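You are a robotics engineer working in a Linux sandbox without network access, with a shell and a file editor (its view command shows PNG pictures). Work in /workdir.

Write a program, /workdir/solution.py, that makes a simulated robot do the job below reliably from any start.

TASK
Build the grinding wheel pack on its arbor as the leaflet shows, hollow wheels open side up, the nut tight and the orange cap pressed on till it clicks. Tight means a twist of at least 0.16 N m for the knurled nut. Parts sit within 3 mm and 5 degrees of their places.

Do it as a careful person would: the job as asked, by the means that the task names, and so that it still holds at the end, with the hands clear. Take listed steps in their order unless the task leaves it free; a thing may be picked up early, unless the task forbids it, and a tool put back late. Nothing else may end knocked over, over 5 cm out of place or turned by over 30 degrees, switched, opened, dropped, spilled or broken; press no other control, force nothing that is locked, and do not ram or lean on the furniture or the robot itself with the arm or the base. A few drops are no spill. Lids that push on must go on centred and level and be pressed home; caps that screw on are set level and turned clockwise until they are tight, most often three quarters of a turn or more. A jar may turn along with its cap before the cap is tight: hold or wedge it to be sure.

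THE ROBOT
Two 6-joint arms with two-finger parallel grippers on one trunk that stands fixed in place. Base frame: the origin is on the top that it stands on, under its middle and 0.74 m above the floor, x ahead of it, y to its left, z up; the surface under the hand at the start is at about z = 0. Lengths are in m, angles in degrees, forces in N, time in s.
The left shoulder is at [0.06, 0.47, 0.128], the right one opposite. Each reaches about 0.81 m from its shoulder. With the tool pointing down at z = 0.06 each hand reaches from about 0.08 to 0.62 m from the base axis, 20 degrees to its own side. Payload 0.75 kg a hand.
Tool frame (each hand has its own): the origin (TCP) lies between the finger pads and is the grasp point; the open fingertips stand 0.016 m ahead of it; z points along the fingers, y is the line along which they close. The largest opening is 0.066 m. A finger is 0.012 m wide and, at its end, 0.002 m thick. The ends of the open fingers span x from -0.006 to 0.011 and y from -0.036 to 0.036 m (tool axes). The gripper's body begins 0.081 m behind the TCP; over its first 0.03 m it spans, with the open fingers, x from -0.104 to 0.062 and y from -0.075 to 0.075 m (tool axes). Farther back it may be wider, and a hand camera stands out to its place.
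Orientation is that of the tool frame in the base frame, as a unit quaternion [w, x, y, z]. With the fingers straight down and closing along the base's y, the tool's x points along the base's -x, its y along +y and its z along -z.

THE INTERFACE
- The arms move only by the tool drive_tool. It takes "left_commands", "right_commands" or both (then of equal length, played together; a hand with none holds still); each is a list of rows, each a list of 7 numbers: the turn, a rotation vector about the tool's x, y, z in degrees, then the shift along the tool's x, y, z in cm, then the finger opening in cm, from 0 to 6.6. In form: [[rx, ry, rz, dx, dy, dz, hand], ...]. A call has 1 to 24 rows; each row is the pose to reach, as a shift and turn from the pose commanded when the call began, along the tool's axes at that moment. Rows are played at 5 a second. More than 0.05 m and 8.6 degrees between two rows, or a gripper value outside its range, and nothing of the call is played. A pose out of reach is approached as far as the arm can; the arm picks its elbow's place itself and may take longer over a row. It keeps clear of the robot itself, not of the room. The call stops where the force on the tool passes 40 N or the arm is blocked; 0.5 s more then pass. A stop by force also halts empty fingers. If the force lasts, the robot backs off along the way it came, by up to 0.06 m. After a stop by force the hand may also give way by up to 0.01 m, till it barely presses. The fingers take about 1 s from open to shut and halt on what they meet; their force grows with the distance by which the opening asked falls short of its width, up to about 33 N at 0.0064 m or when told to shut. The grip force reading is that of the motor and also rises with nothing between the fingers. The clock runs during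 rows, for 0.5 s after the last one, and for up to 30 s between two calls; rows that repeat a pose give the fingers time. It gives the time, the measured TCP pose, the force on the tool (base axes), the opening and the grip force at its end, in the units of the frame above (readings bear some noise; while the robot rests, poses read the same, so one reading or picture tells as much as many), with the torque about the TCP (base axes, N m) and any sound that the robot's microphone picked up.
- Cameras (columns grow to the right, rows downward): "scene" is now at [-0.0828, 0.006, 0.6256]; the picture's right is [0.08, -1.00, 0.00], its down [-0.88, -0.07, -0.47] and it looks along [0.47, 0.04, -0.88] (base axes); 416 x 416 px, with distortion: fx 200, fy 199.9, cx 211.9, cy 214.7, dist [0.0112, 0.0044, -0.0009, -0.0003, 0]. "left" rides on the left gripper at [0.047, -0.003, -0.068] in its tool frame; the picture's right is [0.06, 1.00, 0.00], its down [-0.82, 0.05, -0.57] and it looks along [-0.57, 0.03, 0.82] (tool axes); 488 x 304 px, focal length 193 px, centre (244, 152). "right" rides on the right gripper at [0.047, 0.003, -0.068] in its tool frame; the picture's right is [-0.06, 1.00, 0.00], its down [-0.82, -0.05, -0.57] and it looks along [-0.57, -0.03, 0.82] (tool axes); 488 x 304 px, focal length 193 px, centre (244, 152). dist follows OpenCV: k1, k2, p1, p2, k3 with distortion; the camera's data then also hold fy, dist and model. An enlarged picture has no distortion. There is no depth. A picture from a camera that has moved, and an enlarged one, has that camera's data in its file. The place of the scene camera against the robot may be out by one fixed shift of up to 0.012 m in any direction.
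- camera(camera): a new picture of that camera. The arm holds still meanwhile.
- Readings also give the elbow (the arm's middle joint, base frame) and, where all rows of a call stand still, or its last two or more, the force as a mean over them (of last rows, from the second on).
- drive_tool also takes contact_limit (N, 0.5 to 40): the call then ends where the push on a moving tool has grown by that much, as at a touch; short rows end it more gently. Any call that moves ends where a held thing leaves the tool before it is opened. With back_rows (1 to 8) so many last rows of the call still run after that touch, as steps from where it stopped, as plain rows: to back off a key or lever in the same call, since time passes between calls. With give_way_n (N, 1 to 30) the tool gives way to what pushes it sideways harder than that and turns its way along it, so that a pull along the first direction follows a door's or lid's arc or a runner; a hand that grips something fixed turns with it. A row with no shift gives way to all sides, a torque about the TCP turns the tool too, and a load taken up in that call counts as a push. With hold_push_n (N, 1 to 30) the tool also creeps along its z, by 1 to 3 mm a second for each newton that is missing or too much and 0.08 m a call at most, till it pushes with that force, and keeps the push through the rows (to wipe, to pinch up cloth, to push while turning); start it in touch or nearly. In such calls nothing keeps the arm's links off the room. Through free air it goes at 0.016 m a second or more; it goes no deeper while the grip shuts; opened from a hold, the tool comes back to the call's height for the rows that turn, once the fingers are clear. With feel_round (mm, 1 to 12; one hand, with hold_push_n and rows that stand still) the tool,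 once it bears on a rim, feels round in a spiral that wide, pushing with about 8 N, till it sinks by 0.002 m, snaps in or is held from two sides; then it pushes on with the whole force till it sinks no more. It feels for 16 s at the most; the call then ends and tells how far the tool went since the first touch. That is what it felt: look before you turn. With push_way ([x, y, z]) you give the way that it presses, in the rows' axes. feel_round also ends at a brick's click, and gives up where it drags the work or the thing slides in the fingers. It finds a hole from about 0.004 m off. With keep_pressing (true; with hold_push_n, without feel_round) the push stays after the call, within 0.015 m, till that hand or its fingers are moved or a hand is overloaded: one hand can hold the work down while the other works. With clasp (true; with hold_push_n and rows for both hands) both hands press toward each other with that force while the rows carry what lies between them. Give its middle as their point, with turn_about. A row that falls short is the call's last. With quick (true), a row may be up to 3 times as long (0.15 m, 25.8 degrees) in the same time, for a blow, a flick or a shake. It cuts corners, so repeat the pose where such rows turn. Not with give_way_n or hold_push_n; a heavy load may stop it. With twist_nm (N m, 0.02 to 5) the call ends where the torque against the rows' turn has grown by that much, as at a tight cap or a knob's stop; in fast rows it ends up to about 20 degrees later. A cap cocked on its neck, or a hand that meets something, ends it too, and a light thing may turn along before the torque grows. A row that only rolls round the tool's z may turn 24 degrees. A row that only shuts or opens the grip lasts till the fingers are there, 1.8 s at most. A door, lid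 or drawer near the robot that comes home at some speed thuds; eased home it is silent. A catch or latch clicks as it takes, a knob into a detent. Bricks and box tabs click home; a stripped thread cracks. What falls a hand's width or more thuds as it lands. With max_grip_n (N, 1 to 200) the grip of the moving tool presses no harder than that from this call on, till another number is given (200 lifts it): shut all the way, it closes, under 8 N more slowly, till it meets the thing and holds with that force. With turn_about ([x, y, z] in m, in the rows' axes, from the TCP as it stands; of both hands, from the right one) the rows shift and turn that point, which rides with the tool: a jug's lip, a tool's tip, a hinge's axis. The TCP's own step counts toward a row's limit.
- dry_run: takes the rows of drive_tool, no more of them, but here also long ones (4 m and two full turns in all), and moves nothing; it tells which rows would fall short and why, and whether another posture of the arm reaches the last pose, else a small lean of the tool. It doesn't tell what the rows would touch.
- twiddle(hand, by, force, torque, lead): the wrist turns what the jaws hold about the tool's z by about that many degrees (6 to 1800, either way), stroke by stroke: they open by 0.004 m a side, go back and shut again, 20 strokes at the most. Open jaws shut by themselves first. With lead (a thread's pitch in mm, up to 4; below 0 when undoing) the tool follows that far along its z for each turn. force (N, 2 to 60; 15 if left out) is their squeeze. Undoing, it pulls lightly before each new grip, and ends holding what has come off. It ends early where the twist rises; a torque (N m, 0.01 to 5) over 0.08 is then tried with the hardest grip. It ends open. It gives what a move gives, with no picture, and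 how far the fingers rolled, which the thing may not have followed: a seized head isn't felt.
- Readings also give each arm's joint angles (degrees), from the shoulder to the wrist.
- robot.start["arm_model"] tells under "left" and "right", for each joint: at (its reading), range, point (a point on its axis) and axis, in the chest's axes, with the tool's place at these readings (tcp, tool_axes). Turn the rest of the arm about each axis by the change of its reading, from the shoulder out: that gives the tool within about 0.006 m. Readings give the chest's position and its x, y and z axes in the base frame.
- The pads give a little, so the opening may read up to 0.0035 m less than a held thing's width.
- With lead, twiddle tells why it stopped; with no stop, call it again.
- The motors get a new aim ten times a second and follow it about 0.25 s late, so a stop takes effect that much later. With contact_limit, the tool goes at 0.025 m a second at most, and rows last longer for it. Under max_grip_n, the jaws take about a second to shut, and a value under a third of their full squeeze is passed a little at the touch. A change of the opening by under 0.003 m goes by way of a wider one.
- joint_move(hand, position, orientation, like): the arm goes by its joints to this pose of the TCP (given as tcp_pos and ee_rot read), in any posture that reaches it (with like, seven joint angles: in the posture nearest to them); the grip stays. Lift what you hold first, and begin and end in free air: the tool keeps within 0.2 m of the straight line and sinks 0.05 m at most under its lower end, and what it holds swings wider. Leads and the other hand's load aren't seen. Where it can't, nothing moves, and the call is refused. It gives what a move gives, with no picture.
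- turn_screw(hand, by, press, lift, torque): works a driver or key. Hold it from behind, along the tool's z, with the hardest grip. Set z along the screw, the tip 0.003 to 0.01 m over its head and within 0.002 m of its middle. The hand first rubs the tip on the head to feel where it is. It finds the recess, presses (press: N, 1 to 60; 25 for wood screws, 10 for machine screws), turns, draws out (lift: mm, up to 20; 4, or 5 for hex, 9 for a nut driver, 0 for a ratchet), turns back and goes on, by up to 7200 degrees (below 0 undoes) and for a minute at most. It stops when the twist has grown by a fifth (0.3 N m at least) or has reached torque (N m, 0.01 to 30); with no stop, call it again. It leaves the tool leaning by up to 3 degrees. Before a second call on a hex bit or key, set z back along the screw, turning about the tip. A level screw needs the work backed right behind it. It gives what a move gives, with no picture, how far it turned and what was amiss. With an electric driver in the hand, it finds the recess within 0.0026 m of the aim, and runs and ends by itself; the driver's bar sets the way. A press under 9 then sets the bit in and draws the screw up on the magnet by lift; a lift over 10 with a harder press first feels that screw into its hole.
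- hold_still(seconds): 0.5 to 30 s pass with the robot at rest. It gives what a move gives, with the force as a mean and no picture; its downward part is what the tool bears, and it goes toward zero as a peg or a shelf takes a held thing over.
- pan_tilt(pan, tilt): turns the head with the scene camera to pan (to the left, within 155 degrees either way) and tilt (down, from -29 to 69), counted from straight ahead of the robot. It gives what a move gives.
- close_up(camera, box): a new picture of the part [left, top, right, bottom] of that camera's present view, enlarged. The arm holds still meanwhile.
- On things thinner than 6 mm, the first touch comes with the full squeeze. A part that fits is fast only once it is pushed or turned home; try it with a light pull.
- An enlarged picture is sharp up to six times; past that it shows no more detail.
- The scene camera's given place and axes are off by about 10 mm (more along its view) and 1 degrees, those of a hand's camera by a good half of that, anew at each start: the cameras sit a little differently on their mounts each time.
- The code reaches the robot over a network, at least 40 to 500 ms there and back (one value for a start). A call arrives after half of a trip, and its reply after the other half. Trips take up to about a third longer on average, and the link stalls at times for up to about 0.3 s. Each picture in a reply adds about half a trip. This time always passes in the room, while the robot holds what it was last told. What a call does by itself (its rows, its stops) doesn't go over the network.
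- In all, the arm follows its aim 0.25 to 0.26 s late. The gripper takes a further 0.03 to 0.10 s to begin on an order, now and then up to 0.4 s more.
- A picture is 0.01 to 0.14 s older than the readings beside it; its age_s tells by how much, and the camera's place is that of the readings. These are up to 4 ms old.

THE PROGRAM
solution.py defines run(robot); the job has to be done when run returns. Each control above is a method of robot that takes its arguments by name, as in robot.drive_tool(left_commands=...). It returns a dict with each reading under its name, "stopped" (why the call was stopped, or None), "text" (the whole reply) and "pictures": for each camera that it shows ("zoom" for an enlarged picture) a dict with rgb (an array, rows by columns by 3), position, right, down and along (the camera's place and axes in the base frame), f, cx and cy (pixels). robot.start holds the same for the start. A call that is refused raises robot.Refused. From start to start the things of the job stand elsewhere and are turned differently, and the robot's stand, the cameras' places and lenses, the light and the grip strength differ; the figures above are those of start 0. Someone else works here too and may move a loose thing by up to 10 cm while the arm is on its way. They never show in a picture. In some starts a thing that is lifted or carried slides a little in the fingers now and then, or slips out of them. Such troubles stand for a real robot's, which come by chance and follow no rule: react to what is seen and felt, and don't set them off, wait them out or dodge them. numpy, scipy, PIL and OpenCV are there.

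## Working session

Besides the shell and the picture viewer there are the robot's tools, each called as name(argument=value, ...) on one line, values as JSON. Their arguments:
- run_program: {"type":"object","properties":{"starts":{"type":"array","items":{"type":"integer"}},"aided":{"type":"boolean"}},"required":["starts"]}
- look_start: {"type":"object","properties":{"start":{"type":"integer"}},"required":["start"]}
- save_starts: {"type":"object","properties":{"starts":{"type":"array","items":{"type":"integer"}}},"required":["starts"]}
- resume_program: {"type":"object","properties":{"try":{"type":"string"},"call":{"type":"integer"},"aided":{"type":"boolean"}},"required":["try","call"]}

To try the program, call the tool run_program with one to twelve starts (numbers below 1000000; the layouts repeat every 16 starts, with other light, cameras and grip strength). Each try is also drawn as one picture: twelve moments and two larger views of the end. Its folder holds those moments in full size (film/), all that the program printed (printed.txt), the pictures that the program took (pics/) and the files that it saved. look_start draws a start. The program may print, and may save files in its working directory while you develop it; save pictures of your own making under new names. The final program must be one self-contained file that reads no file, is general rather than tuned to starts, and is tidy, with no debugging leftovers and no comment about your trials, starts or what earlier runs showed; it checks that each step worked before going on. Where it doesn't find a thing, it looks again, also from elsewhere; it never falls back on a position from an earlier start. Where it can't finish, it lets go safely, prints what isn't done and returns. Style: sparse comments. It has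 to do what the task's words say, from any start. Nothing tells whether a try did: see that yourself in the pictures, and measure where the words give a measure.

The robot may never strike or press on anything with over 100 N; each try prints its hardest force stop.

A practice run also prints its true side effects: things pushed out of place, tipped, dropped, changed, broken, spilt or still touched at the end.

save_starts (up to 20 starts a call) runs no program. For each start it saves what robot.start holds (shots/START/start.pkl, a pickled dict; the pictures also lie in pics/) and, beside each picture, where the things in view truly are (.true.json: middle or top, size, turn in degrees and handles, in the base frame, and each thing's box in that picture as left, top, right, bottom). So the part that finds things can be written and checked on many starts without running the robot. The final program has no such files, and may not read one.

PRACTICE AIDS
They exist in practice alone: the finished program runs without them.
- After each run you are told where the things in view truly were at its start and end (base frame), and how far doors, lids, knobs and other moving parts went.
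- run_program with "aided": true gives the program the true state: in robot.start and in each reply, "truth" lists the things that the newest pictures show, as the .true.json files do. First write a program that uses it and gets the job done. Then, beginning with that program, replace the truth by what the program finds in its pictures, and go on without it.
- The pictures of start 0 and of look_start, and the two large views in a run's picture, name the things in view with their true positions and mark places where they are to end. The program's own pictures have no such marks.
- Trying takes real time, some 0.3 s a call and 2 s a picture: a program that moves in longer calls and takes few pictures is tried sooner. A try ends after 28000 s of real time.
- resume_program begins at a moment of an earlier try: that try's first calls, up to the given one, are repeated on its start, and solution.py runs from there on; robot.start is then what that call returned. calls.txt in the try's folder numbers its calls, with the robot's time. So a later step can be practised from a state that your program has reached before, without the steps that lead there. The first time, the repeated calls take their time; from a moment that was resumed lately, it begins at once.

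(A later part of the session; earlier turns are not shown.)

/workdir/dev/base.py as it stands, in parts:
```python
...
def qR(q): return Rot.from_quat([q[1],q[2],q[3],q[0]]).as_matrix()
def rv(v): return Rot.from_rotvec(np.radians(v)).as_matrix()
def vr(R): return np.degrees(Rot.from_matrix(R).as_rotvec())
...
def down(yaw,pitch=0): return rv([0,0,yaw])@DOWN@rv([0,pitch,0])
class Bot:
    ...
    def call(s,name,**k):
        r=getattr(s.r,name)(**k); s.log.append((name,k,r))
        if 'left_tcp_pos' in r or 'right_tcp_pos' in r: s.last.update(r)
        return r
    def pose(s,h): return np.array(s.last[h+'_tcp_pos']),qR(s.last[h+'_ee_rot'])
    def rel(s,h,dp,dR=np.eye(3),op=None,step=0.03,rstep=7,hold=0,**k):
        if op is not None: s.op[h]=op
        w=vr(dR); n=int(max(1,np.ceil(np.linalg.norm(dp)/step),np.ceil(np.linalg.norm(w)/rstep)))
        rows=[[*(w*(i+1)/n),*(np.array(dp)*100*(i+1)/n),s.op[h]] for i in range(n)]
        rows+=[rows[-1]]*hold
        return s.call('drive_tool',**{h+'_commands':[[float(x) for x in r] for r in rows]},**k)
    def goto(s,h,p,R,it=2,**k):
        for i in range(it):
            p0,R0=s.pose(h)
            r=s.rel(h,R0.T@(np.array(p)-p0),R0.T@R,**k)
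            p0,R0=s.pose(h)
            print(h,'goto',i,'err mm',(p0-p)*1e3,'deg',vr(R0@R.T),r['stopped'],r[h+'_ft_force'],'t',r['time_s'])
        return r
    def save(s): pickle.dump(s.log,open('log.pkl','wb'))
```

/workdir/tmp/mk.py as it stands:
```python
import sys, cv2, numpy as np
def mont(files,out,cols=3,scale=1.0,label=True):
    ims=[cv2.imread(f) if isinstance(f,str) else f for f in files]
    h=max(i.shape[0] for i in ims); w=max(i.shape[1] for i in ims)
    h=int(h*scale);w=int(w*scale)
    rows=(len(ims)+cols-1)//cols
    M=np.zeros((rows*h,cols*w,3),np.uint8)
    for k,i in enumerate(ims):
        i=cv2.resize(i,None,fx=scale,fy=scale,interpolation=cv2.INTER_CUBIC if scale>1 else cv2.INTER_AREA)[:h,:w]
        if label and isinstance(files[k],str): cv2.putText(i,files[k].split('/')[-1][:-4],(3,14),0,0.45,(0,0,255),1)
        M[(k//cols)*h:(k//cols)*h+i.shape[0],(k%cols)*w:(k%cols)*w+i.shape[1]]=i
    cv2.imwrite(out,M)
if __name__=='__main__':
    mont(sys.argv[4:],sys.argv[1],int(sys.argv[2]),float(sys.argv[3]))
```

```bash
cd /workdir; ls runs/004_start1; head -80 runs/004_start1/printed.txt; python3 tmp/mk.py tmp/a.png 3 1.1 $(ls runs/004_start1/pics/*.png | tail -n +4 | head -12)
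```

```text
calls.txt
film
film.png
log.pkl
pics
printed.txt
solution.py
/workdir/runs/004_start1
right goto 0 err mm [-0.3 -2.7 -1.5] deg [-0.8021 -0.3438  0.2292] None [-2.0, -8.5, -3.7] t 2.4
right goto 1 err mm [ 0.2  1.8 -0.2] deg [ 0.1146 -0.4584 -0.1146] None [-0.6, -3.6, -1.2] t 3.1
right goto 2 err mm [-1.4  1.7 -0.2] deg [0.1146 0.1146 0.    ] None [-1.0, -1.1, -0.4] t 3.9
right goto 3 err mm [ 0.   1.3 -2.3] deg [ 0.1146  0.3438 -0.1146] None [1.0, 7.3, 3.0] t 4.7
1.7551517486572266 time_s: 4.7
left_tcp_pos: [0.3001, 0.4695, 0.3239]
left_ee_rot: [-0.009, 0.0, 1.0, 0.002]
left_ft_force: [0.7, 0.5, 1.2]
left_ft_torque: [0.0, 0.04, -0.01]
left_opening: 0.0659
left_finger_force: 0.0
left_joint angles: [0.3, -19.1, 0.0, 91.1, -0.2, 109.0, 0.3]
left_elbow: [0.0182, 0.4702, 0.4311]
right_tcp_pos: [0.168, -0.0097, 0.2217]
right_ee_rot: [-0.003, 0.001, 1.0, 0.001]
right_ft_force: [1.0, 7.3, 3.0]
right_ft_torque: [-0.08, 0.04, -0.09]
right_opening: 0.0659
right_finger_force: 0.0
right_joint angles: [76.6, 23.9, 0.0, 57.8, 0.4, 98.3, 76.8]
right_elbow: [0.1009, -0.299, 0.378]
right joints allow a turn about the tool's z of: [90.0, -250.0]
chest position: [-0.0001, -0.0001, 0.1279]
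chest axes: [[1.0, 0.0, 0.0], [0.0, 1.0, 0.0], [0.0, 0.0, 1.0]]
head pan, tilt: [8.5, 66.1] []
0 1 [-0.1066 -0.002   1.0994] [ 0.1146 -0.0001  0.0003] [1.3, 7.9, 3.3]
0 1 [-0.1068 -0.102   1.0992] [ 0.2292 -0.0002  0.0007] [2.3, 7.1, 3.4]
0 1 [-0.1086 -0.1026  1.3992] [ 0.2292 -0.0002  0.0007] [1.9, 8.9, 3.9]
0 1 [ 0.1826 -0.6058  2.6999] [ 0.3438 -0.0003  0.001 ] [2.8, 9.4, 3.0]
0 -1 [ 0.2826 -0.606   2.7005] [ 0.3438 -0.0003  0.001 ] [2.3, 9.4, 2.7]
0 -1 [ 0.2824 -0.706   2.7003] [ 0.3438 -0.0003  0.001 ] [1.7, 6.6, 1.7]
0 -1 [ 0.283  -0.7058  2.6003] [ 0.3438 -0.0003  0.001 ] [1.1, 4.4, 0.1]
0 -1 [ 0.2836 -0.7056  2.5003] [ 0.3438 -0.0003  0.001 ] [0.5, 2.3, -0.5]
0 -1 [ 0.1838 -0.9052  2.3993] [ 0.3438 -0.0003  0.001 ] [-0.4, 0.0, -2.2]
0 -1 [-1.6164 -1.0016  2.3883] [ 0.2292 -0.0002  0.0007] [1.4, 6.7, 1.8]
0 -1 [-2.8155 -1.4986  2.0802] [ 0.2292 -0.0002  0.0007] [-0.6, -1.6, -1.0]
0 -1 [-3.7157 -1.5968  2.0746] [ 0.2292 -0.0002  0.0007] [-0.9, -2.8, -2.0]
0 1 [-3.7157 -1.5968  2.0746] [ 0.2292 -0.0002  0.0007] [0.1, 2.7, 1.0]
0 1 [-3.7151 -1.5966  1.9746] [ 0.2292 -0.0002  0.0007] [-0.7, -1.2, -0.5]
0 1 [-3.7145 -1.5964  1.8746] [ 0.1146 -0.0001  0.0003] [0.1, 1.5, -0.5]
0 1 [-3.4091 -2.1948  0.7752] [0.3439 0.1142 0.0011] [-1.2, -5.7, -3.9]
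1 1 [-3.4063 -1.994   0.3756] [ 0.2292 -0.0002  0.0007] [-1.2, -6.2, -3.6]
1 1 [-3.4065 -1.7942  0.476 ] [ 0.2292 -0.0002  0.0007] [-0.9, -5.3, -3.1]
1 1 [-3.4955 -1.3906 -1.2238] [-0.1146  0.0001 -0.0003] [-2.1, -7.2, -3.9]
1 1 [-3.9843  0.0132 -2.6239] [-0.1146  0.0001 -0.0003] [-2.0, -8.5, -4.1]
1 -1 [-3.5827  0.2128 -2.8211] [0. 0. 0.] [-1.0, -4.9, -2.4]
1 -1 [-3.5827  0.2128 -2.8211] [0. 0. 0.] [1.0, 1.2, 1.7]
1 -1 [-3.5851  0.5118 -2.3205] [-0.1146  0.0001 -0.0003] [1.6, 4.9, 3.0]
1 -1 [-3.2983  0.207  -0.2194] [0.1147 0.1145 0.0005] [2.9, 6.5, 3.8]
1 -1 [-3.0177 -0.4996  2.7809] [0.4585 0.1141 0.0015] [2.6, 8.7, 3.2]
1 -1 [-3.1259 -1.0018  3.9793] [0.5731 0.114  0.0018] [2.9, 9.4, 2.5]
1 -1 [-2.6279 -2.0028  3.9803] [0.5731 0.114  0.0018] [2.2, 10.0, 2.2]
1 -1 [-2.4349 -3.1047  4.7793] [0.6878 0.2285 0.0023] [1.6, 9.4, 2.8]
1 1 [-2.4351 -3.2047  4.7791] [0.6878 0.2285 0.0023] [1.6, 7.5, 0.2]
1 1 [-2.3343 -3.4045  4.5793] [0.8023 0.2284 0.0026] [1.0, 1.1, -1.5]
1 1 [-2.2283 -3.7026  3.4793] [0.6878 0.2285 0.0023] [-0.6, -3.2, -3.7]
1 1 [-2.4103 -2.7968  0.78  ] [0.4585 0.1141 0.0015] [-1.7, -5.9, -4.2]
2 1 [-2.5071 -2.6956  0.2796] [0.3439 0.1142 0.0011] [-1.3, -7.8, -3.9]
2 1 [-2.6057 -2.2952  0.1798] [ 0.2292 -0.0002  0.0007] [-0.6, -3.3, -1.4]
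2 1 [-2.6055 -1.8954  0.2806] [ 0.2292 -0.0002  0.0007] [-0.2, -1.0, 0.6]
2 1 [-2.8059 -0.8958  0.6814] [-0.1146  0.0001 -0.0003] [1.2, 5.1, 3.6]
2 -1 [-2.7095 -1.197   1.1814] [0. 0. 0.] [0.4, -0.9, 0.3]
2 -1 [-2.6099 -1.697   1.081 ] [ 0.1146 -0.0001  0.0003] [-0.1, -2.3, -1.1]
2 -1 [-2.5101 -2.097   0.9808] [0.2293 0.1144 0.0008] [0.1, -2.2, -1.3]
2 -1 [-2.2109 -2.7974  0.8812] [0.5731 0.114  0.0018] [-1.1, -4.7, -3.6]
2 -1 [-2.2101 -2.6972  0.7814] [0.4585 0.1141 0.0015] [-0.7, -5.1, -3.3]
2 -1 [-2.0903 -2.9906 -2.6186] [0.3439 0.1142 0.0011] [-0.6, -6.5, -2.8]
2 -1 [-2.2833 -2.788  -3.7193] [0.3439 0.1142 0.0011] [-2.0, -7.1, -3.3]
2 -1 [-1.9755 -3.0858 -5.1181] [0.3439 0.1142 0.0011] [-0.9, -7.9, -4.1]
2 1 [-1.9741 -2.9854 -5.3179] [ 0.2292 -0.0002  0.0007] [-1.9, -6.6, -3.0]
2 1 [-2.2731 -2.4848 -5.3187] [ 0.1146 -0.0001  0.0003] [-0.4, -1.2, -0.1]
2 1 [-2.3747 -1.186  -4.6167] [-0.2292  0.0002 -0.0007] [1.5, 3.9, 3.4]
2 1 [-2.4777 -0.887  -4.0167] [-0.2292  0.0002 -0.0007] [1.5, 4.7, 2.8]
17.794599056243896
right goto 0 err mm [ 1.6  0.  -8.2] deg [-0.8021  0.1146 -0.1146] None [3.0, 9.9, 1.5] t 43.0
right goto 1 err mm [ 0.2 -1.4 -3.4] deg [-0.4584  0.1146 -0.2292] None [2.1, 3.6, -1.4] t 43.8
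right goto 0 err mm [-1.5 -0.2  0.4] deg [-0.0439  0.1059 -0.4393] None [-0.4, -1.4, -3.9] t 46.1
right goto 1 err mm [-1.5 -0.2  0.7] deg [0.1058 0.0438 0.3895] None [0.2, 0.2, -2.8] t 46.8
right goto 0 err mm [-0.6  0.4  3.8] deg [ 0.3242 -0.3242  0.    ] None [0.1, -4.1, -4.0] t 49.1
```

View /workdir/tmp/a.png

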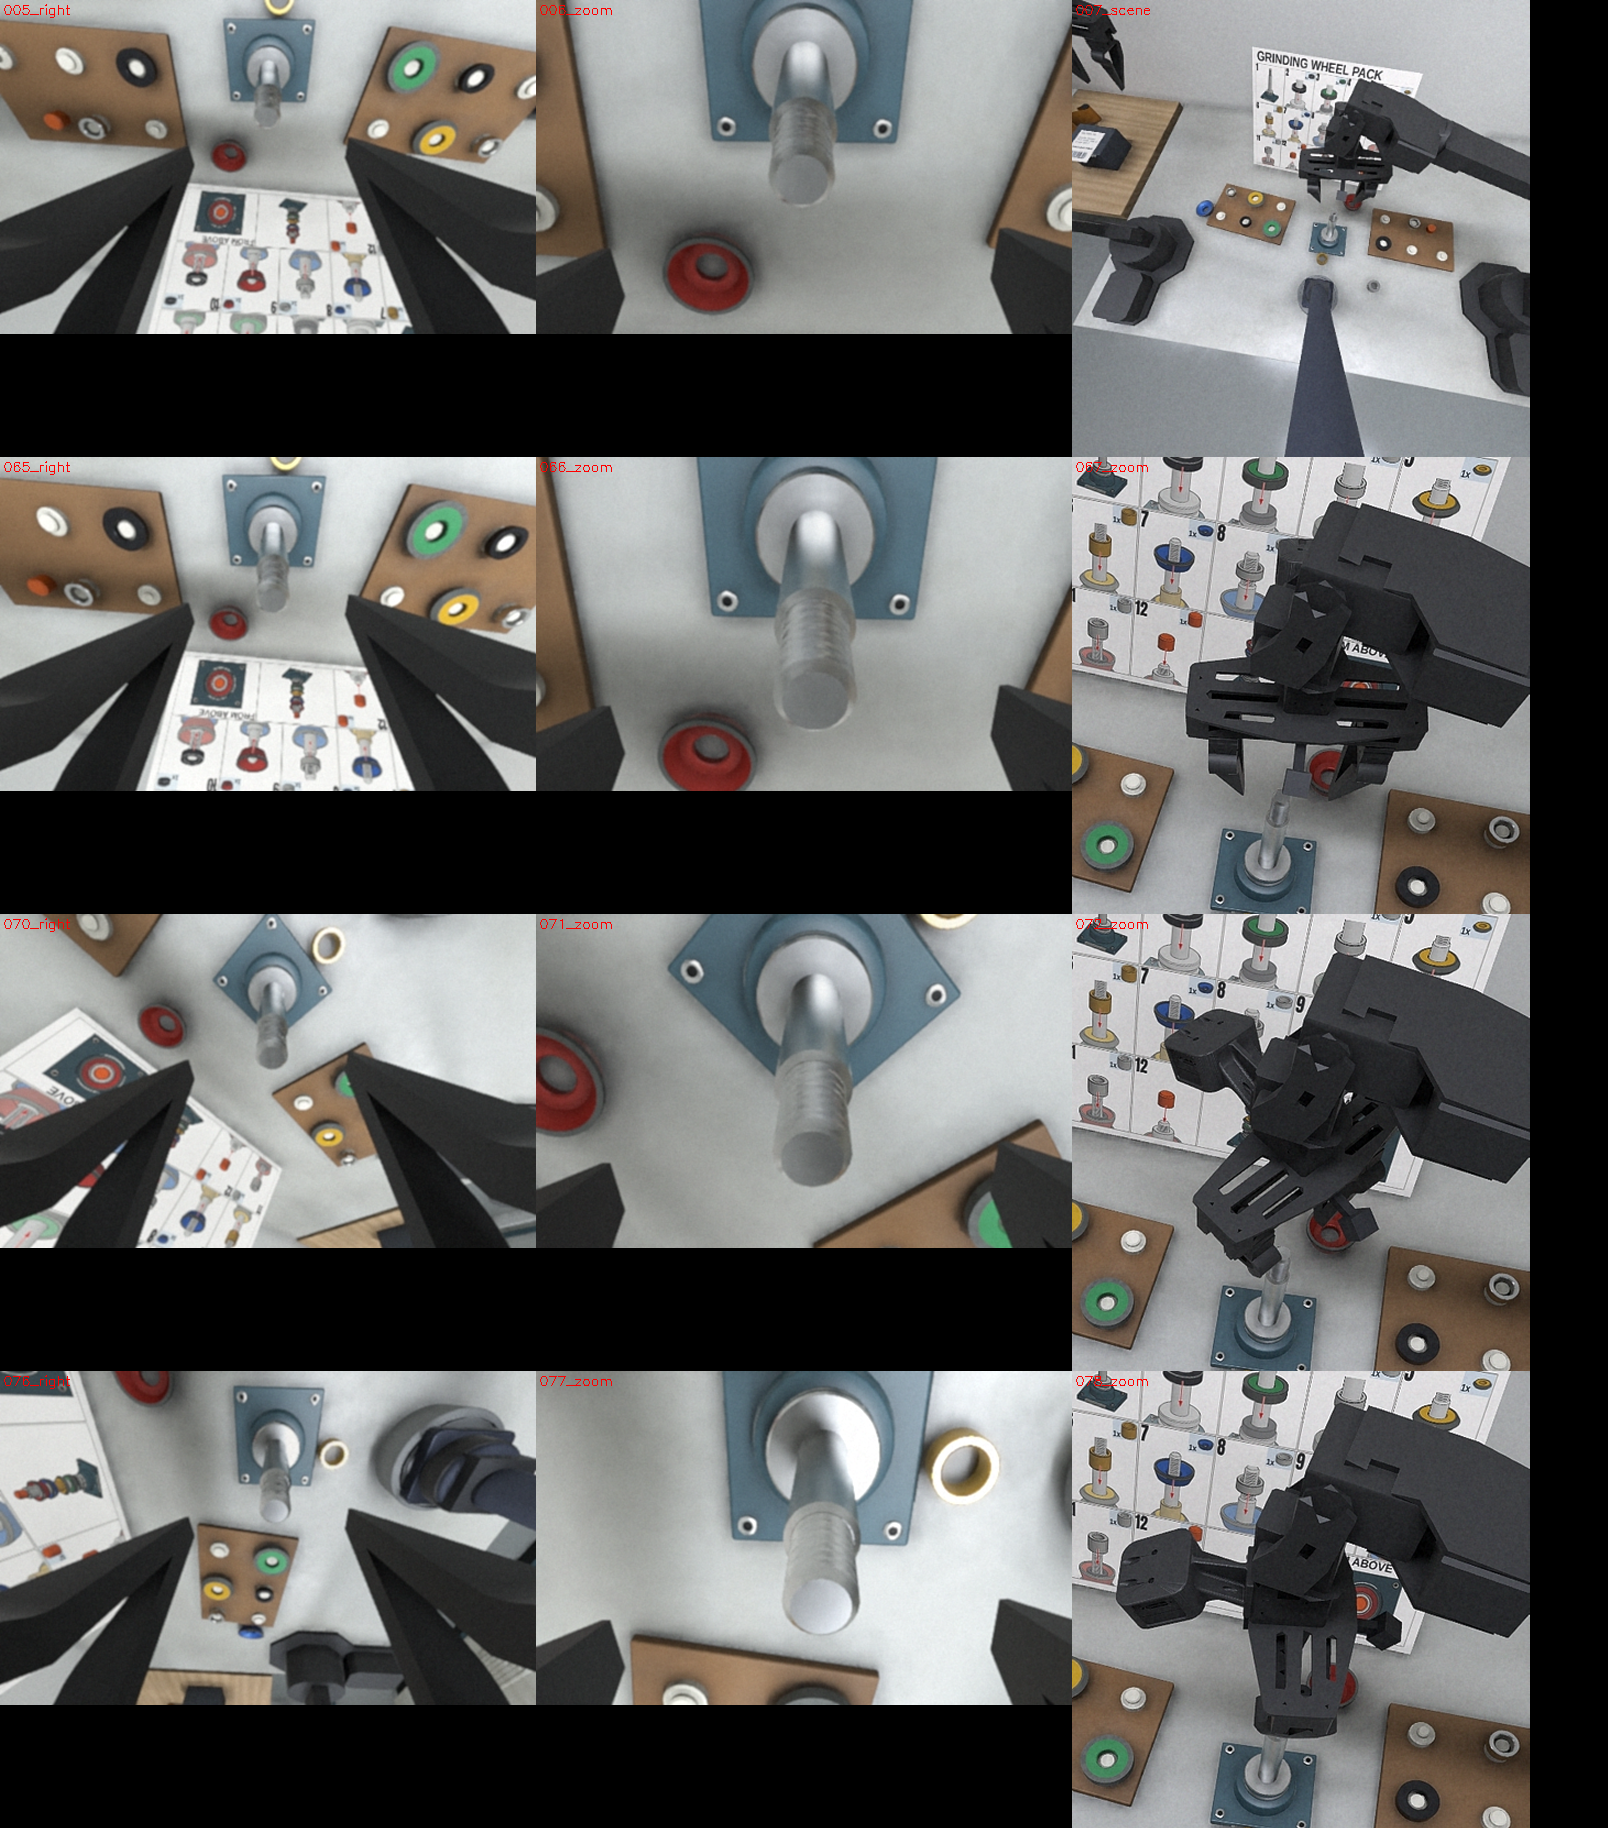

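```bash
cd /workdir; cat >> dev/base.py <<'E'
class Kin:
    def __init__(s,start,h):
        m=start['arm_model'][h]; k=[0,1,3,4,5,6]; s.k=k
        s.at=np.array(m['at'])[k]; s.rng=np.array(m['range'])[k]
        C=np.array(start['chest axes']).T; c=np.array(start['chest position'])
        s.pt=np.array(m['point'])[k]@C.T+c; s.ax=np.array(m['axis'])[k]@C.T
        s.ax/=np.linalg.norm(s.ax,axis=1)[:,None]
        s.tcp=C@np.array(m['tcp'])+c; s.R=Rot.from_matrix(C@np.array(m['tool_axes']).T).as_matrix()
    def fk(s,q):
        R=np.eye(3);t=np.zeros(3);P=[];W=[]
        for i in range(6):
            P.append(R@s.pt[i]+t);W.append(R@s.ax[i])
            Ri=rv(s.ax[i]*(q[i]-s.at[i])); t=R@(s.pt[i]-Ri@s.pt[i])+t; R=R@Ri
        p=R@s.tcp+t; P=np.array(P);W=np.array(W)
        return p,R@s.R,np.vstack([np.cross(W,p-P).T,W.T])
    def ik(s,p,R,q):
        q=np.array(q,float)
        for i in range(30):
            p0,R0,J=s.fk(q); e=np.r_[p-p0,np.radians(vr(R@R0.T))]
            if np.abs(e).max()<1e-6: break
            d=np.degrees(np.linalg.solve(J.T@J+1e-6*np.eye(6),J.T@e)); q+=d*min(1,20/np.abs(d).max())
        return q
E
cat > tmp/an1.py <<'E'
import sys; sys.path.insert(0,'/workdir/dev')
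from base import *
np.set_printoptions(precision=2,suppress=True,linewidth=200)
log=pickle.load(open(sys.argv[1]+'/log.pkl','rb')); h=sys.argv[2]
st=log[0][2]; K=Kin(st,h)
pc,Rc=np.array(st[h+'_tcp_pos']),qR(st[h+'_ee_rot']); qc=K.at
for n,k,r in log[1:]:
    if h+'_tcp_pos' not in r or n in('camera','close_up'): continue
    if n=='drive_tool' and h+'_commands' in k:
        row=np.array(k[h+'_commands'][-1]); pc=pc+Rc@row[3:6]/100; Rc=Rc@rv(row[:3])
    q=np.array(r[h+'_joint angles'])[K.k]; p,R=np.array(r[h+'_tcp_pos']),qR(r[h+'_ee_rot'])
    qm=K.ik(p,R,q); qc=K.ik(pc,Rc,q); J=K.fk(q)[2]
    tau=-J.T@np.r_[r[h+'_ft_force'],r[h+'_ft_torque']]
    print(n[:5],(pc-p)*1e3,'q',qm,'dq',qc-qm,'tau',tau)
E
python3 tmp/an1.py runs/004_start1 right
```

```text
drive [0.3 2.7 1.5] q [76.93 23.54 58.21 -0.48 98.96 76.6 ] dq [-0.18  0.12 -0.49  0.52 -0.34  0.13] tau [-0.07 -0.97 -2.52 -0.03 -1.8   0.07]
drive [0.12 0.88 1.74] q [76.95 23.92 57.35 -0.38 98.52 76.99] dq [-0.39 -0.14 -0.11  0.95 -0.24 -0.13] tau [ 0.08 -0.3  -1.    0.09 -0.81  0.03]
drive [ 1.52 -0.82  1.92] q [76.9  23.92 57.35  0.19 98.65 76.91] dq [-0.54 -0.4   0.27  0.81 -0.27 -0.31] tau [-0.27 -0.07 -0.33 -0.09 -0.27 -0.07]
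drive [ 1.52 -2.13  4.18] q [76.63 23.87 57.84  0.41 98.27 76.78] dq [-0.43 -0.6   0.15  0.45  0.09 -0.36] tau [-0.24  0.64  1.95 -0.15  1.38 -0.09]
drive [ 0.42 -2.13  5.3 ] q [76.63 23.93 57.95  0.38 98.2  76.78] dq [-0.31 -0.73  0.14  0.47  0.11 -0.24] tau [-0.22  0.71  2.13 -0.08  1.49 -0.04]
drive [-0.58 -2.03  5.31] q [76.64 24.01 57.83  0.36 98.36 76.78] dq [-0.2  -0.86  0.35  0.5  -0.07 -0.13] tau [0.28 0.86 2.12 0.13 1.43 0.01]
drive [-1.58 -2.02  5.62] q [76.64 24.   57.91  0.36 98.3  76.78] dq [-0.08 -0.91  0.36  0.5  -0.04 -0.01] tau [-0.1   0.94  2.52 -0.03  1.75  0.01]
drive [-2.28 -1.52  6.93] q [76.67 23.91 58.3   0.33 98.1  76.81] dq [ 0.01 -0.88  0.06  0.52  0.12  0.08] tau [0.25 0.43 2.35 0.14 1.86 0.02]
drive [-1.18 -1.52  6.92] q [76.68 23.9  58.31  0.33 98.1  76.82] dq [-0.12 -0.81 -0.04  0.52  0.15 -0.05] tau [-0.01  0.32  2.27  0.05  1.86  0.05]
drive [-0.18 -1.43  6.91] q [76.68 23.88 58.35  0.33 98.09 76.82] dq [-0.24 -0.73 -0.17  0.53  0.2  -0.16] tau [0.04 0.15 1.56 0.05 1.32 0.03]
drive [ 0.82 -1.43  6.8 ] q [76.68 23.88 58.32  0.33 98.11 76.82] dq [-0.36 -0.67 -0.24  0.53  0.21 -0.28] tau [ 0.07 -0.39  0.73  0.05  0.88 -0.04]
drive [ 1.82 -1.43  6.68] q [76.68 23.88 58.3   0.33 98.13 76.82] dq [-0.48 -0.62 -0.3   0.53  0.23 -0.4 ] tau [ 0.03 -0.39  0.28  0.03  0.53 -0.05]
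drive [ 2.72 -1.23  6.57] q [76.66 23.84 58.34  0.33 98.12 76.8 ] dq [-0.58 -0.52 -0.44  0.53  0.26 -0.5 ] tau [-0.13 -0.98 -0.61 -0.06  0.04 -0.05]
drive [ 1.92 -1.13  6.56] q [76.44 23.83 58.37  0.36 98.   76.58] dq [-0.47 -0.44 -0.56  0.5   0.42 -0.39] tau [-0.01  0.15  1.55 -0.    1.29 -0.08]
drive [ 1.72 -0.63  6.25] q [76.28 23.79 58.38  0.36 98.04 76.42] dq [-0.43 -0.34 -0.66  0.5   0.42 -0.36] tau [-0.03 -0.25 -0.5  -0.01 -0.27 -0.07]
drive [ 1.82 -0.54  6.24] q [76.17 23.82 58.33  0.36 98.06 76.31] dq [-0.44 -0.31 -0.71  0.51  0.44 -0.36] tau [-0.02 -0.61 -0.99 -0.01 -0.52 -0.08]
drive [ 0.82 -0.53  6.25] q [76.17 23.82 58.33  0.36 98.06 76.31] dq [-0.32 -0.37 -0.62  0.51  0.4  -0.25] tau [-0.21  0.24  0.73 -0.05  0.54 -0.05]
drive [-0.18 -0.53  6.16] q [76.17 23.82 58.3   0.36 98.08 76.31] dq [-0.21 -0.43 -0.5   0.5   0.34 -0.13] tau [-0.21 -0.03 -0.27 -0.07 -0.18  0.02]
drive [-1.18 -0.53  6.07] q [76.16 23.72 58.44  0.38 97.93 76.3 ] dq [-0.08 -0.4  -0.53  0.48  0.46 -0.  ] tau [-0.11 -0.31  0.15  0.01  0.36 -0.01]
drive [-1.88  0.07  4.98] q [76.15 23.82 58.07  0.44 98.45 76.31] dq [ 0.05 -0.55 -0.08  0.42 -0.09  0.11] tau [ 0.04 -1.21 -1.98  0.08 -1.07  0.05]
drive [-1.88  0.87  4.59] q [76.2  23.76 58.09  0.36 98.35 76.34] dq [ 0.04 -0.25 -0.49  0.5   0.15  0.11] tau [ 0.14 -1.04 -1.99  0.09 -1.19 -0.  ]
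drive [-1.88  1.67  4.7 ] q [76.2  23.81 58.04  0.36 98.36 76.34] dq [ 0.06 -0.04 -0.84  0.5   0.29  0.14] tau [ 0.13 -0.98 -1.78  0.1  -1.08  0.05]
drive [-1.98  2.27  3.01] q [76.17 23.68 57.91  0.44 98.28 76.32] dq [ 0.12  0.34 -1.12  0.42  0.52  0.19] tau [-0.23 -1.06 -2.25 -0.08 -1.43  0.06]
drive [-2.47  1.87  1.62] q [76.15 24.11 56.95  0.44 98.81 76.31] dq [ 0.17  0.16 -0.56  0.42  0.15  0.23] tau [-0.04 -1.04 -2.49 -0.01 -1.68  0.07]
drive [-2.08  0.67  1.41] q [76.21 24.25 56.7   0.41 99.04 76.37] dq [ 0.08 -0.23  0.1   0.45 -0.24  0.14] tau [ 0.   -0.63 -1.45  0.01 -0.97  0.08]
drive [-2.08 -0.33  1.4 ] q [76.21 24.25 56.7   0.41 99.04 76.37] dq [ 0.05 -0.48  0.5   0.45 -0.39  0.11] tau [0.26 0.6  0.64 0.07 0.2  0.07]
drive [-2.08 -1.63  1.89] q [76.21 24.2  56.87  0.44 98.8  76.37] dq [ 0.02 -0.69  0.73  0.42 -0.3   0.08] tau [0.11 0.85 1.6  0.01 0.95 0.08]
drive [-1.78 -2.33  3.98] q [76.21 24.25 57.2   0.5  98.67 76.38] dq [-0.01 -0.98  0.8   0.36 -0.32  0.04] tau [0.55 1.06 2.12 0.21 1.31 0.06]
drive [-1.48 -2.63  6.97] q [76.26 24.24 57.79  0.42 98.42 76.41] dq [-0.09 -1.22  0.6   0.44 -0.21 -0.02] tau [0.19 0.56 2.25 0.05 1.67 0.04]
drive [-1.59 -3.13  8.16] q [76.25 24.18 58.12  0.39 98.27 76.39] dq [-0.1  -1.41  0.66  0.47 -0.2  -0.04] tau [0.27 0.23 2.23 0.07 1.88 0.02]
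drive [-1.09 -3.13  8.15] q [76.28 23.9  58.56  0.39 98.1  76.42] dq [-0.16 -1.37  0.6   0.47 -0.18 -0.1 ] tau [-0.11  0.08  2.25 -0.08  2.    0.01]
drive [-0.89 -3.03  8.94] q [76.23 23.72 59.01  0.47 97.97 76.39] dq [-0.15 -1.43  0.54  0.39 -0.19 -0.09] tau [-0.33  0.38  2.28 -0.15  1.81  0.02]
drive [-0.89 -1.93  8.95] q [76.23 23.69 59.05  0.47 97.96 76.38] dq [-0.11 -1.16  0.11  0.39 -0.04 -0.06] tau [-0.11 -0.57  1.32 -0.06  1.55  0.01]
drive [-0.79 -0.73  8.76] q [76.25 23.74 58.93  0.45 98.14 76.4 ] dq [-0.1  -0.97 -0.16  0.41 -0.07 -0.04] tau [ 0.3  -0.74 -0.15  0.12  0.34  0.03]
drive [-0.68  0.57  7.67] q [76.24 23.6  58.94  0.47 98.16 76.4 ] dq [-0.07 -0.58 -0.56  0.39  0.05 -0.01] tau [ 0.02 -1.41 -1.58  0.05 -0.6   0.06]
drive [-0.88  0.67  4.98] q [76.27 23.71 58.25  0.42 98.49 76.42] dq [-0.06 -0.44 -0.26  0.44 -0.14  0.  ] tau [-0.16 -1.32 -2.13 -0.07 -1.13  0.04]
drive [-0.99  0.58  3.48] q [76.25 23.66 58.23  0.44 98.45 76.4 ] dq [-0.04 -0.43  0.01  0.42 -0.31  0.02] tau [ 0.22 -1.04 -2.34  0.1  -1.51  0.05]
drive [-1.11  0.19  2.38] q [76.28 23.64 58.23  0.36 98.32 76.42] dq [-0.07 -0.45  0.26  0.5  -0.4  -0.01] tau [ 0.04 -0.43 -1.02  0.04 -0.75  0.05]
drive [-1.12 -0.2   1.48] q [76.29 23.74 58.1   0.36 98.36 76.44] dq [-0.08 -0.58  0.64  0.5  -0.65 -0.02] tau [ 0.01  0.29 -0.07 -0.01 -0.29  0.01]
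drive [-1.33 -1.19  0.88] q [76.26 23.69 58.26  0.44 97.92 76.42] dq [-0.05 -0.56  0.73  0.42 -0.42 -0.  ] tau [-0.08  1.13  1.81 -0.03  0.96  0.07]
drive [-1.22 -0.9   2.38] q [76.28 23.69 58.36  0.41 97.93 76.43] dq [-0.07 -0.53  0.39  0.45 -0.22 -0.01] tau [ 0.25  0.3   0.05  0.05 -0.07  0.03]
drive [-1.11 -0.41  3.28] q [76.29 23.66 58.38  0.38 98.05 76.43] dq [-0.08 -0.47  0.11  0.47 -0.12 -0.02] tau [ 0.17 -0.24 -0.62  0.07 -0.38  0.04]
drive [-0.99 -0.02  4.18] q [76.25 23.68 58.33  0.47 98.22 76.41] dq [-0.05 -0.45 -0.08  0.39 -0.08  0.01] tau [ 0.24 -0.35 -0.65  0.1  -0.35  0.05]
drive [-0.68  0.67  5.08] q [76.3  23.79 58.14  0.39 98.63 76.45] dq [-0.1  -0.53 -0.14  0.47 -0.28 -0.03] tau [-0.02 -1.18 -1.76  0.   -0.89  0.03]
drive [-0.67  0.56  5.98] q [76.29 23.72 58.23  0.42 98.5  76.44] dq [-0.09 -0.42 -0.49  0.44  0.07 -0.02] tau [ 0.19 -1.02 -1.72  0.11 -0.96  0.05]
drive [-0.56  0.85  3.58] q [76.29 23.67 57.66  0.44 99.01 76.44] dq [-0.08 -0.33 -0.17  0.42 -0.23 -0.02] tau [ 0.37 -0.61 -1.74  0.13 -1.2   0.07]
drive [-0.75  0.64  3.48] q [76.27 23.78 57.27  0.44 99.29 76.43] dq [-0.07 -0.39 -0.05  0.42 -0.29 -0.  ] tau [-0.19 -0.76 -2.03 -0.1  -1.4   0.06]
drive [-0.43  0.93  3.08] q [76.29 23.74 57.06  0.44 99.54 76.46] dq [-0.1  -0.32 -0.09  0.42 -0.32 -0.03] tau [ 0.37 -1.05 -2.31  0.17 -1.47  0.09]
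drive [-0.45  0.84  1.88] q [76.33 23.65 57.17  0.36 99.39 76.48] dq [-0.13 -0.27  0.06  0.5  -0.38 -0.06] tau [-0.19 -0.77 -1.97 -0.09 -1.41  0.05]
drive [-0.76  0.35  0.88] q [76.3  23.69 57.1   0.39 99.3  76.45] dq [-0.1  -0.35  0.39  0.47 -0.52 -0.03] tau [-0.13  0.01 -0.29 -0.07 -0.32  0.08]
drive [-0.87 -0.94  0.58] q [76.29 23.69 57.23  0.47 98.83 76.45] dq [-0.09 -0.39  0.51  0.39 -0.26 -0.03] tau [0.23 1.1  1.54 0.06 0.73 0.03]
drive [-0.98 -1.23  0.18] q [76.29 23.75 57.25  0.47 98.75 76.45] dq [-0.08 -0.49  0.74  0.39 -0.4  -0.03] tau [0.1  0.74 1.48 0.04 0.88 0.07]
drive [-2.77 -1.1   8.4 ] q [76.59 23.63 65.1  -0.03 92.08 76.68] dq [ 0.1  -1.11  0.13  0.46  0.02  0.  ] tau [0.24 0.02 2.35 0.08 1.97 0.05]
drive [-2.94  0.15 11.8 ] q [76.68 23.   65.18  0.05 92.3  76.89] dq [ 0.16 -1.15 -0.45  0.45  0.17 -0.16] tau [ 0.52 -0.83  0.42  0.24  0.88  0.05]
drive [-1.44  0.26 11.44] q [76.88 22.9  64.61  0.12 92.59 32.3 ] dq [ 0.03 -1.08 -0.48  0.36  0.07 -0.73] tau [ 0.05 -1.66 -1.36 -0.01 -0.21 -0.08]
drive [ 0.06  0.49 10.74] q [76.89 22.77 64.75  0.09 92.42 31.48] dq [-0.12 -0.88 -0.66  0.29  0.14 -0.49] tau [ 0.17 -1.41 -0.87  0.07 -0.03 -0.1 ]
drive [0.66 0.12 6.95] q [ 76.93  22.76  64.18  -0.25  92.72 -13.1 ] dq [-0.3  -0.67 -0.28  0.54 -0.07 -0.66] tau [ 0.56 -1.67 -1.99  0.17 -0.86 -0.07]
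drive [ 0.64 -1.11  2.94] q [ 76.87  22.87  63.97  -0.21  92.66 -13.65] dq [-0.42 -0.55  0.31  0.74 -0.22 -0.29] tau [-0.41 -0.42 -0.55 -0.16 -0.24 -0.08]
drive [ 0.79 -1.56  0.33] q [76.74 22.72 64.47  0.15 92.37 76.38] dq [-0.41 -0.32  0.44  0.63 -0.13  0.05] tau [-0.05  0.94  1.17 -0.07  0.43  0.04]
drive [ 1.66 -0.26  0.52] q [76.75 22.83 64.83  0.22 92.62 76.5 ] dq [-0.4  -0.2   0.21  0.46 -0.3   0.27] tau [-0.05 -0.01 -0.85  0.04 -0.69  0.08]
drive [1.38 0.03 0.73] q [ 76.73  22.81  64.87  -0.    92.18 136.55] dq [-0.37 -0.06 -0.05  0.49 -0.07  0.46] tau [-0.26 -0.65 -2.01 -0.13 -1.37  0.07]
drive [1.29 1.03 1.03] q [ 76.7   22.81  64.88   0.06  92.38 137.19] dq [-0.32  0.08 -0.32  0.46 -0.04  0.  ] tau [-0.19 -0.87 -2.13 -0.02 -1.35  0.09]
```

```bash
cd /workdir; cat > solution.py <<'E'
import sys,os; sys.path.insert(0,'/workdir/dev')
from base import *
def run(robot):
    b=Bot(robot); h='right'
    A=np.array([0.168,-0.011,0.164])
    r=b.goto(h,A+[0,0,0.08],down(0),it=1)
    def show(t,r):
        p,R=b.pose(h); print(t,(p-A-[0,0,0.08])*1e3,vr(R@down(0).T).round(2),r['right_ft_force'],r['right_ft_torque'],r['right_joint angles'],r['time_s'])
    for i in range(4): show('hold',b.call('hold_still',seconds=1))
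    for i in range(6): show('zero',b.rel(h,np.zeros(3)))
    for i in range(2): show('zero8',b.rel(h,np.zeros(3),hold=8))
    for i in range(3):
        show('dn',b.rel(h,np.array([0,0,0.03]),step=0.01)); show('hold',b.call('hold_still',seconds=1))
        show('up',b.rel(h,np.array([0,0,-0.03]),step=0.01)); show('hold',b.call('hold_still',seconds=1))
    for i in range(2):
        show('dnslow',b.rel(h,np.array([0,0,0.03]),step=0.002,hold=4))
        show('upslow',b.rel(h,np.array([0,0,-0.03]),step=0.002,hold=4))
    for i in range(10): show('dn3',b.rel(h,np.array([0,0,0.003])))
    for i in range(10): show('up3',b.rel(h,np.array([0,0,-0.003])))
    for i in range(2):
        show('y+',b.rel(h,np.array([0,0.03,0]),step=0.01))
        show('y-',b.rel(h,np.array([0,-0.03,0]),step=0.01))
    for i in range(6): show('y3',b.rel(h,np.array([0,0.003,0])))
    for i in range(6): show('y-3',b.rel(h,np.array([0,-0.003,0])))
    for i in range(2):
        show('x+',b.rel(h,np.array([0.03,0,0]),step=0.01))
        show('x-',b.rel(h,np.array([-0.03,0,0]),step=0.01))
    r=b.call('dry_run',right_commands=[[0,0,0,0,0,0,6.6]]); print(r)
    r=b.call('dry_run',right_commands=[[0,0,0,15,0,0,6.6]]); print(r)
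    r=b.call('dry_run',right_commands=[[0,0,0,-60,0,0,6.6]]); print(r)
    b.save()
E
```

```text
(no output)
```

run_program(starts=[1])

```text
start 1: the program ran to its end; ended at 86 s after 72 calls; force stops 0; side effects: none; picture: runs/005_start1/film.png
truly, at the start (base frame, m): back flange middle [0.17, -0.161, 0.023], turned -93.0 degrees; flat grinding wheel middle [0.166, 0.153, 0.023], turned -98.0 degrees; short spacer middle [0.266, 0.301, 0.023], turned -98.0 degrees; pointed grinding wheel middle [0.256, 0.221, 0.023], turned -98.0 degrees; long spacer middle [0.103, 0.0, 0.01], turned -140.0 degrees; dish grinding wheel middle [0.203, 0.364, 0.012], turned 51.0 degrees; short spacer middle [0.245, -0.246, 0.023], turned -93.0 degrees; cup grinding wheel middle [0.293, -0.068, 0.01], turned -162.0 degrees; clamp collar middle [0.177, 0.232, 0.023], turned -98.0 degrees; knurled nut middle [0.05, -0.142, 0.01], turned 34.0 degrees; thread cap middle [0.237, -0.294, 0.018], turned -137.0 degrees; peg board middle [0.205, -0.243, 0.012], turned -93.0 degrees; shipping label middle [0.325, 0.755, 0.075], turned -90.0 degrees; wheel pack leaflet middle [0.472, 0.046, 0.133], turned -96.0 degrees; label feeder middle [0.351, 0.755, 0.038], turned -90.0 degrees; peg board middle [0.216, 0.227, 0.012], turned -98.0 degrees
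truly, at the end (base frame, m): back flange middle [0.17, -0.161, 0.023], turned -93.0 degrees; flat grinding wheel middle [0.166, 0.153, 0.023], turned -98.0 degrees; short spacer middle [0.266, 0.301, 0.023], turned -98.0 degrees; pointed grinding wheel middle [0.256, 0.221, 0.023], turned -98.0 degrees; long spacer middle [0.103, 0.0, 0.01], turned -140.0 degrees; dish grinding wheel middle [0.203, 0.364, 0.012], turned 51.0 degrees; short spacer middle [0.245, -0.246, 0.023], turned -93.0 degrees; cup grinding wheel middle [0.293, -0.068, 0.01], turned -162.0 degrees; clamp collar middle [0.177, 0.232, 0.023], turned -98.0 degrees; knurled nut middle [0.05, -0.142, 0.01], turned 34.0 degrees; thread cap middle [0.237, -0.294, 0.018], turned -137.0 degrees; peg board middle [0.205, -0.243, 0.012], turned -93.0 degrees; peg board middle [0.216, 0.227, 0.012], turned -98.0 degrees; wheel pack leaflet middle [0.472, 0.046, 0.133], turned -96.0 degrees; shipping label middle [0.325, 0.755, 0.075], turned -90.0 degrees; label feeder middle [0.351, 0.755, 0.038], turned -90.0 degrees
, -0.03, -0.03] [77.3, 26.0, 0.0, 51.5, -0.4, 103.6, 77.1] 72.8
y3 [-1.9  4.7 -0.8] [-0.34 -0.46  0.11] [-2.9, -9.6, -6.3] [0.09, -0.03, -0.01] [77.3, 26.0, 0.0, 50.2, -0.4, 104.0, 77.1] 73.6
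y3 [-1.3  7.6 -0.8] [-0.46 -0.34  0.11] [-2.2, -9.6, -5.1] [0.06, -0.03, 0.03] [77.3, 27.0, 0.0, 48.6, -0.4, 104.7, 77.1] 74.3
y3 [-0.5 10.5 -0.6] [-0.34 -0.46  0.11] [-3.1, -9.0, -5.7] [0.03, -0.01, 0.04] [77.3, 27.8, 0.0, 47.2, -0.4, 105.2, 77.1] 75.1
y3 [ 0.1 13.9 -0.9] [-0.34 -0.46  0.11] [-2.5, -10.6, -4.9] [0.1, 0.0, 0.04] [77.3, 28.9, 0.0, 45.5, -0.5, 105.9, 77.1] 75.9
y3 [ 0.6 16.2 -0.6] [-0.34 -0.46  0.11] [-1.5, -11.4, -4.6] [0.06, -0.03, 0.09] [77.3, 29.7, 0.0, 43.9, -0.5, 106.6, 77.1] 76.7
y-3 [ 0.9 17.1 -1.6] [-0.23 -0.46  0.11] [0.6, 5.2, 4.5] [-0.08, 0.02, 0.04] [77.3, 29.8, 0.0, 44.1, -0.5, 106.2, 77.1] 77.5
y-3 [ 0.7 16.2 -9.3] [-1.15 -0.23  0.11] [3.1, 13.6, 4.2] [-0.1, 0.05, 0.05] [77.3, 29.7, 0.0, 45.7, -0.5, 105.6, 77.1] 78.2
y-3 [ 0.1 13.1 -9.2] [-1.15 -0.23  0.11] [3.0, 11.7, 4.2] [-0.04, 0.04, 0.03] [77.3, 28.9, 0.0, 47.2, -0.4, 105.0, 77.1] 79.0
y-3 [-0.8 10.  -8.5] [-1.15 -0.23  0.11] [3.2, 12.1, 5.2] [-0.06, 0.0, 0.0] [77.3, 27.8, 0.0, 48.8, -0.4, 104.4, 77.1] 79.8
y-3 [-1.5  7.  -8.1] [-1.15 -0.34  0.11] [1.3, 12.1, 4.2] [-0.06, 0.01, -0.06] [77.3, 26.9, 0.0, 50.1, -0.4, 103.9, 77.1] 80.5
y-3 [-1.9  3.7 -8.3] [-1.03 -0.34  0.11] [1.9, 11.0, 4.5] [-0.12, -0.01, -0.11] [77.3, 26.0, 0.0, 51.8, -0.4, 103.2, 77.1] 81.3
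x+ [-28.4   2.6  -6.8] [-1.03 -0.34  0.11] [3.4, 10.2, 3.8] [-0.09, 0.03, 0.08] [80.4, 24.3, 0.0, 54.2, -0.5, 102.5, 80.1] 82.5
x- [-2.3 -0.5 -0.8] [-0.34 -0.46  0.  ] [-2.3, -8.7, -5.4] [0.06, -0.02, -0.04] [77.2, 24.6, 0.0, 52.5, -0.4, 103.2, 77.1] 83.6
x+ [-28.3   3.1  -8.2] [-1.03 -0.34  0.11] [2.2, 11.2, 4.1] [-0.06, 0.02, 0.1] [80.4, 24.4, 0.0, 54.3, -0.5, 102.3, 80.1] 84.8
x- [-2.7 -0.7 -1.4] [-0.34 -0.46  0.  ] [-2.4, -9.7, -5.0] [0.1, 0.0, -0.08] [77.2, 24.4, 0.0, 52.9, -0.4, 102.9, 77.1] 86.1
{'stopped': None, 'text': 'every row is in reach', 'every row is in reach': '', 'pictures': {}}
{'stopped': None, 'text': 'every row is in reach', 'every row is in reach': '', 'pictures': {}}
{'stopped': None, 'text': 'right hand would fall short: row 1 (row 1: the arm is stretched; short by 0.47 m and 0.0 degrees; no clear posture reaches the last pose from here)', 'right hand would fall short': 'row 1 (row 1: the arm is stretched; short by 0.47 m and 0.0 degrees; no clear posture reaches the last pose from here)', 'pictures': {}}
```

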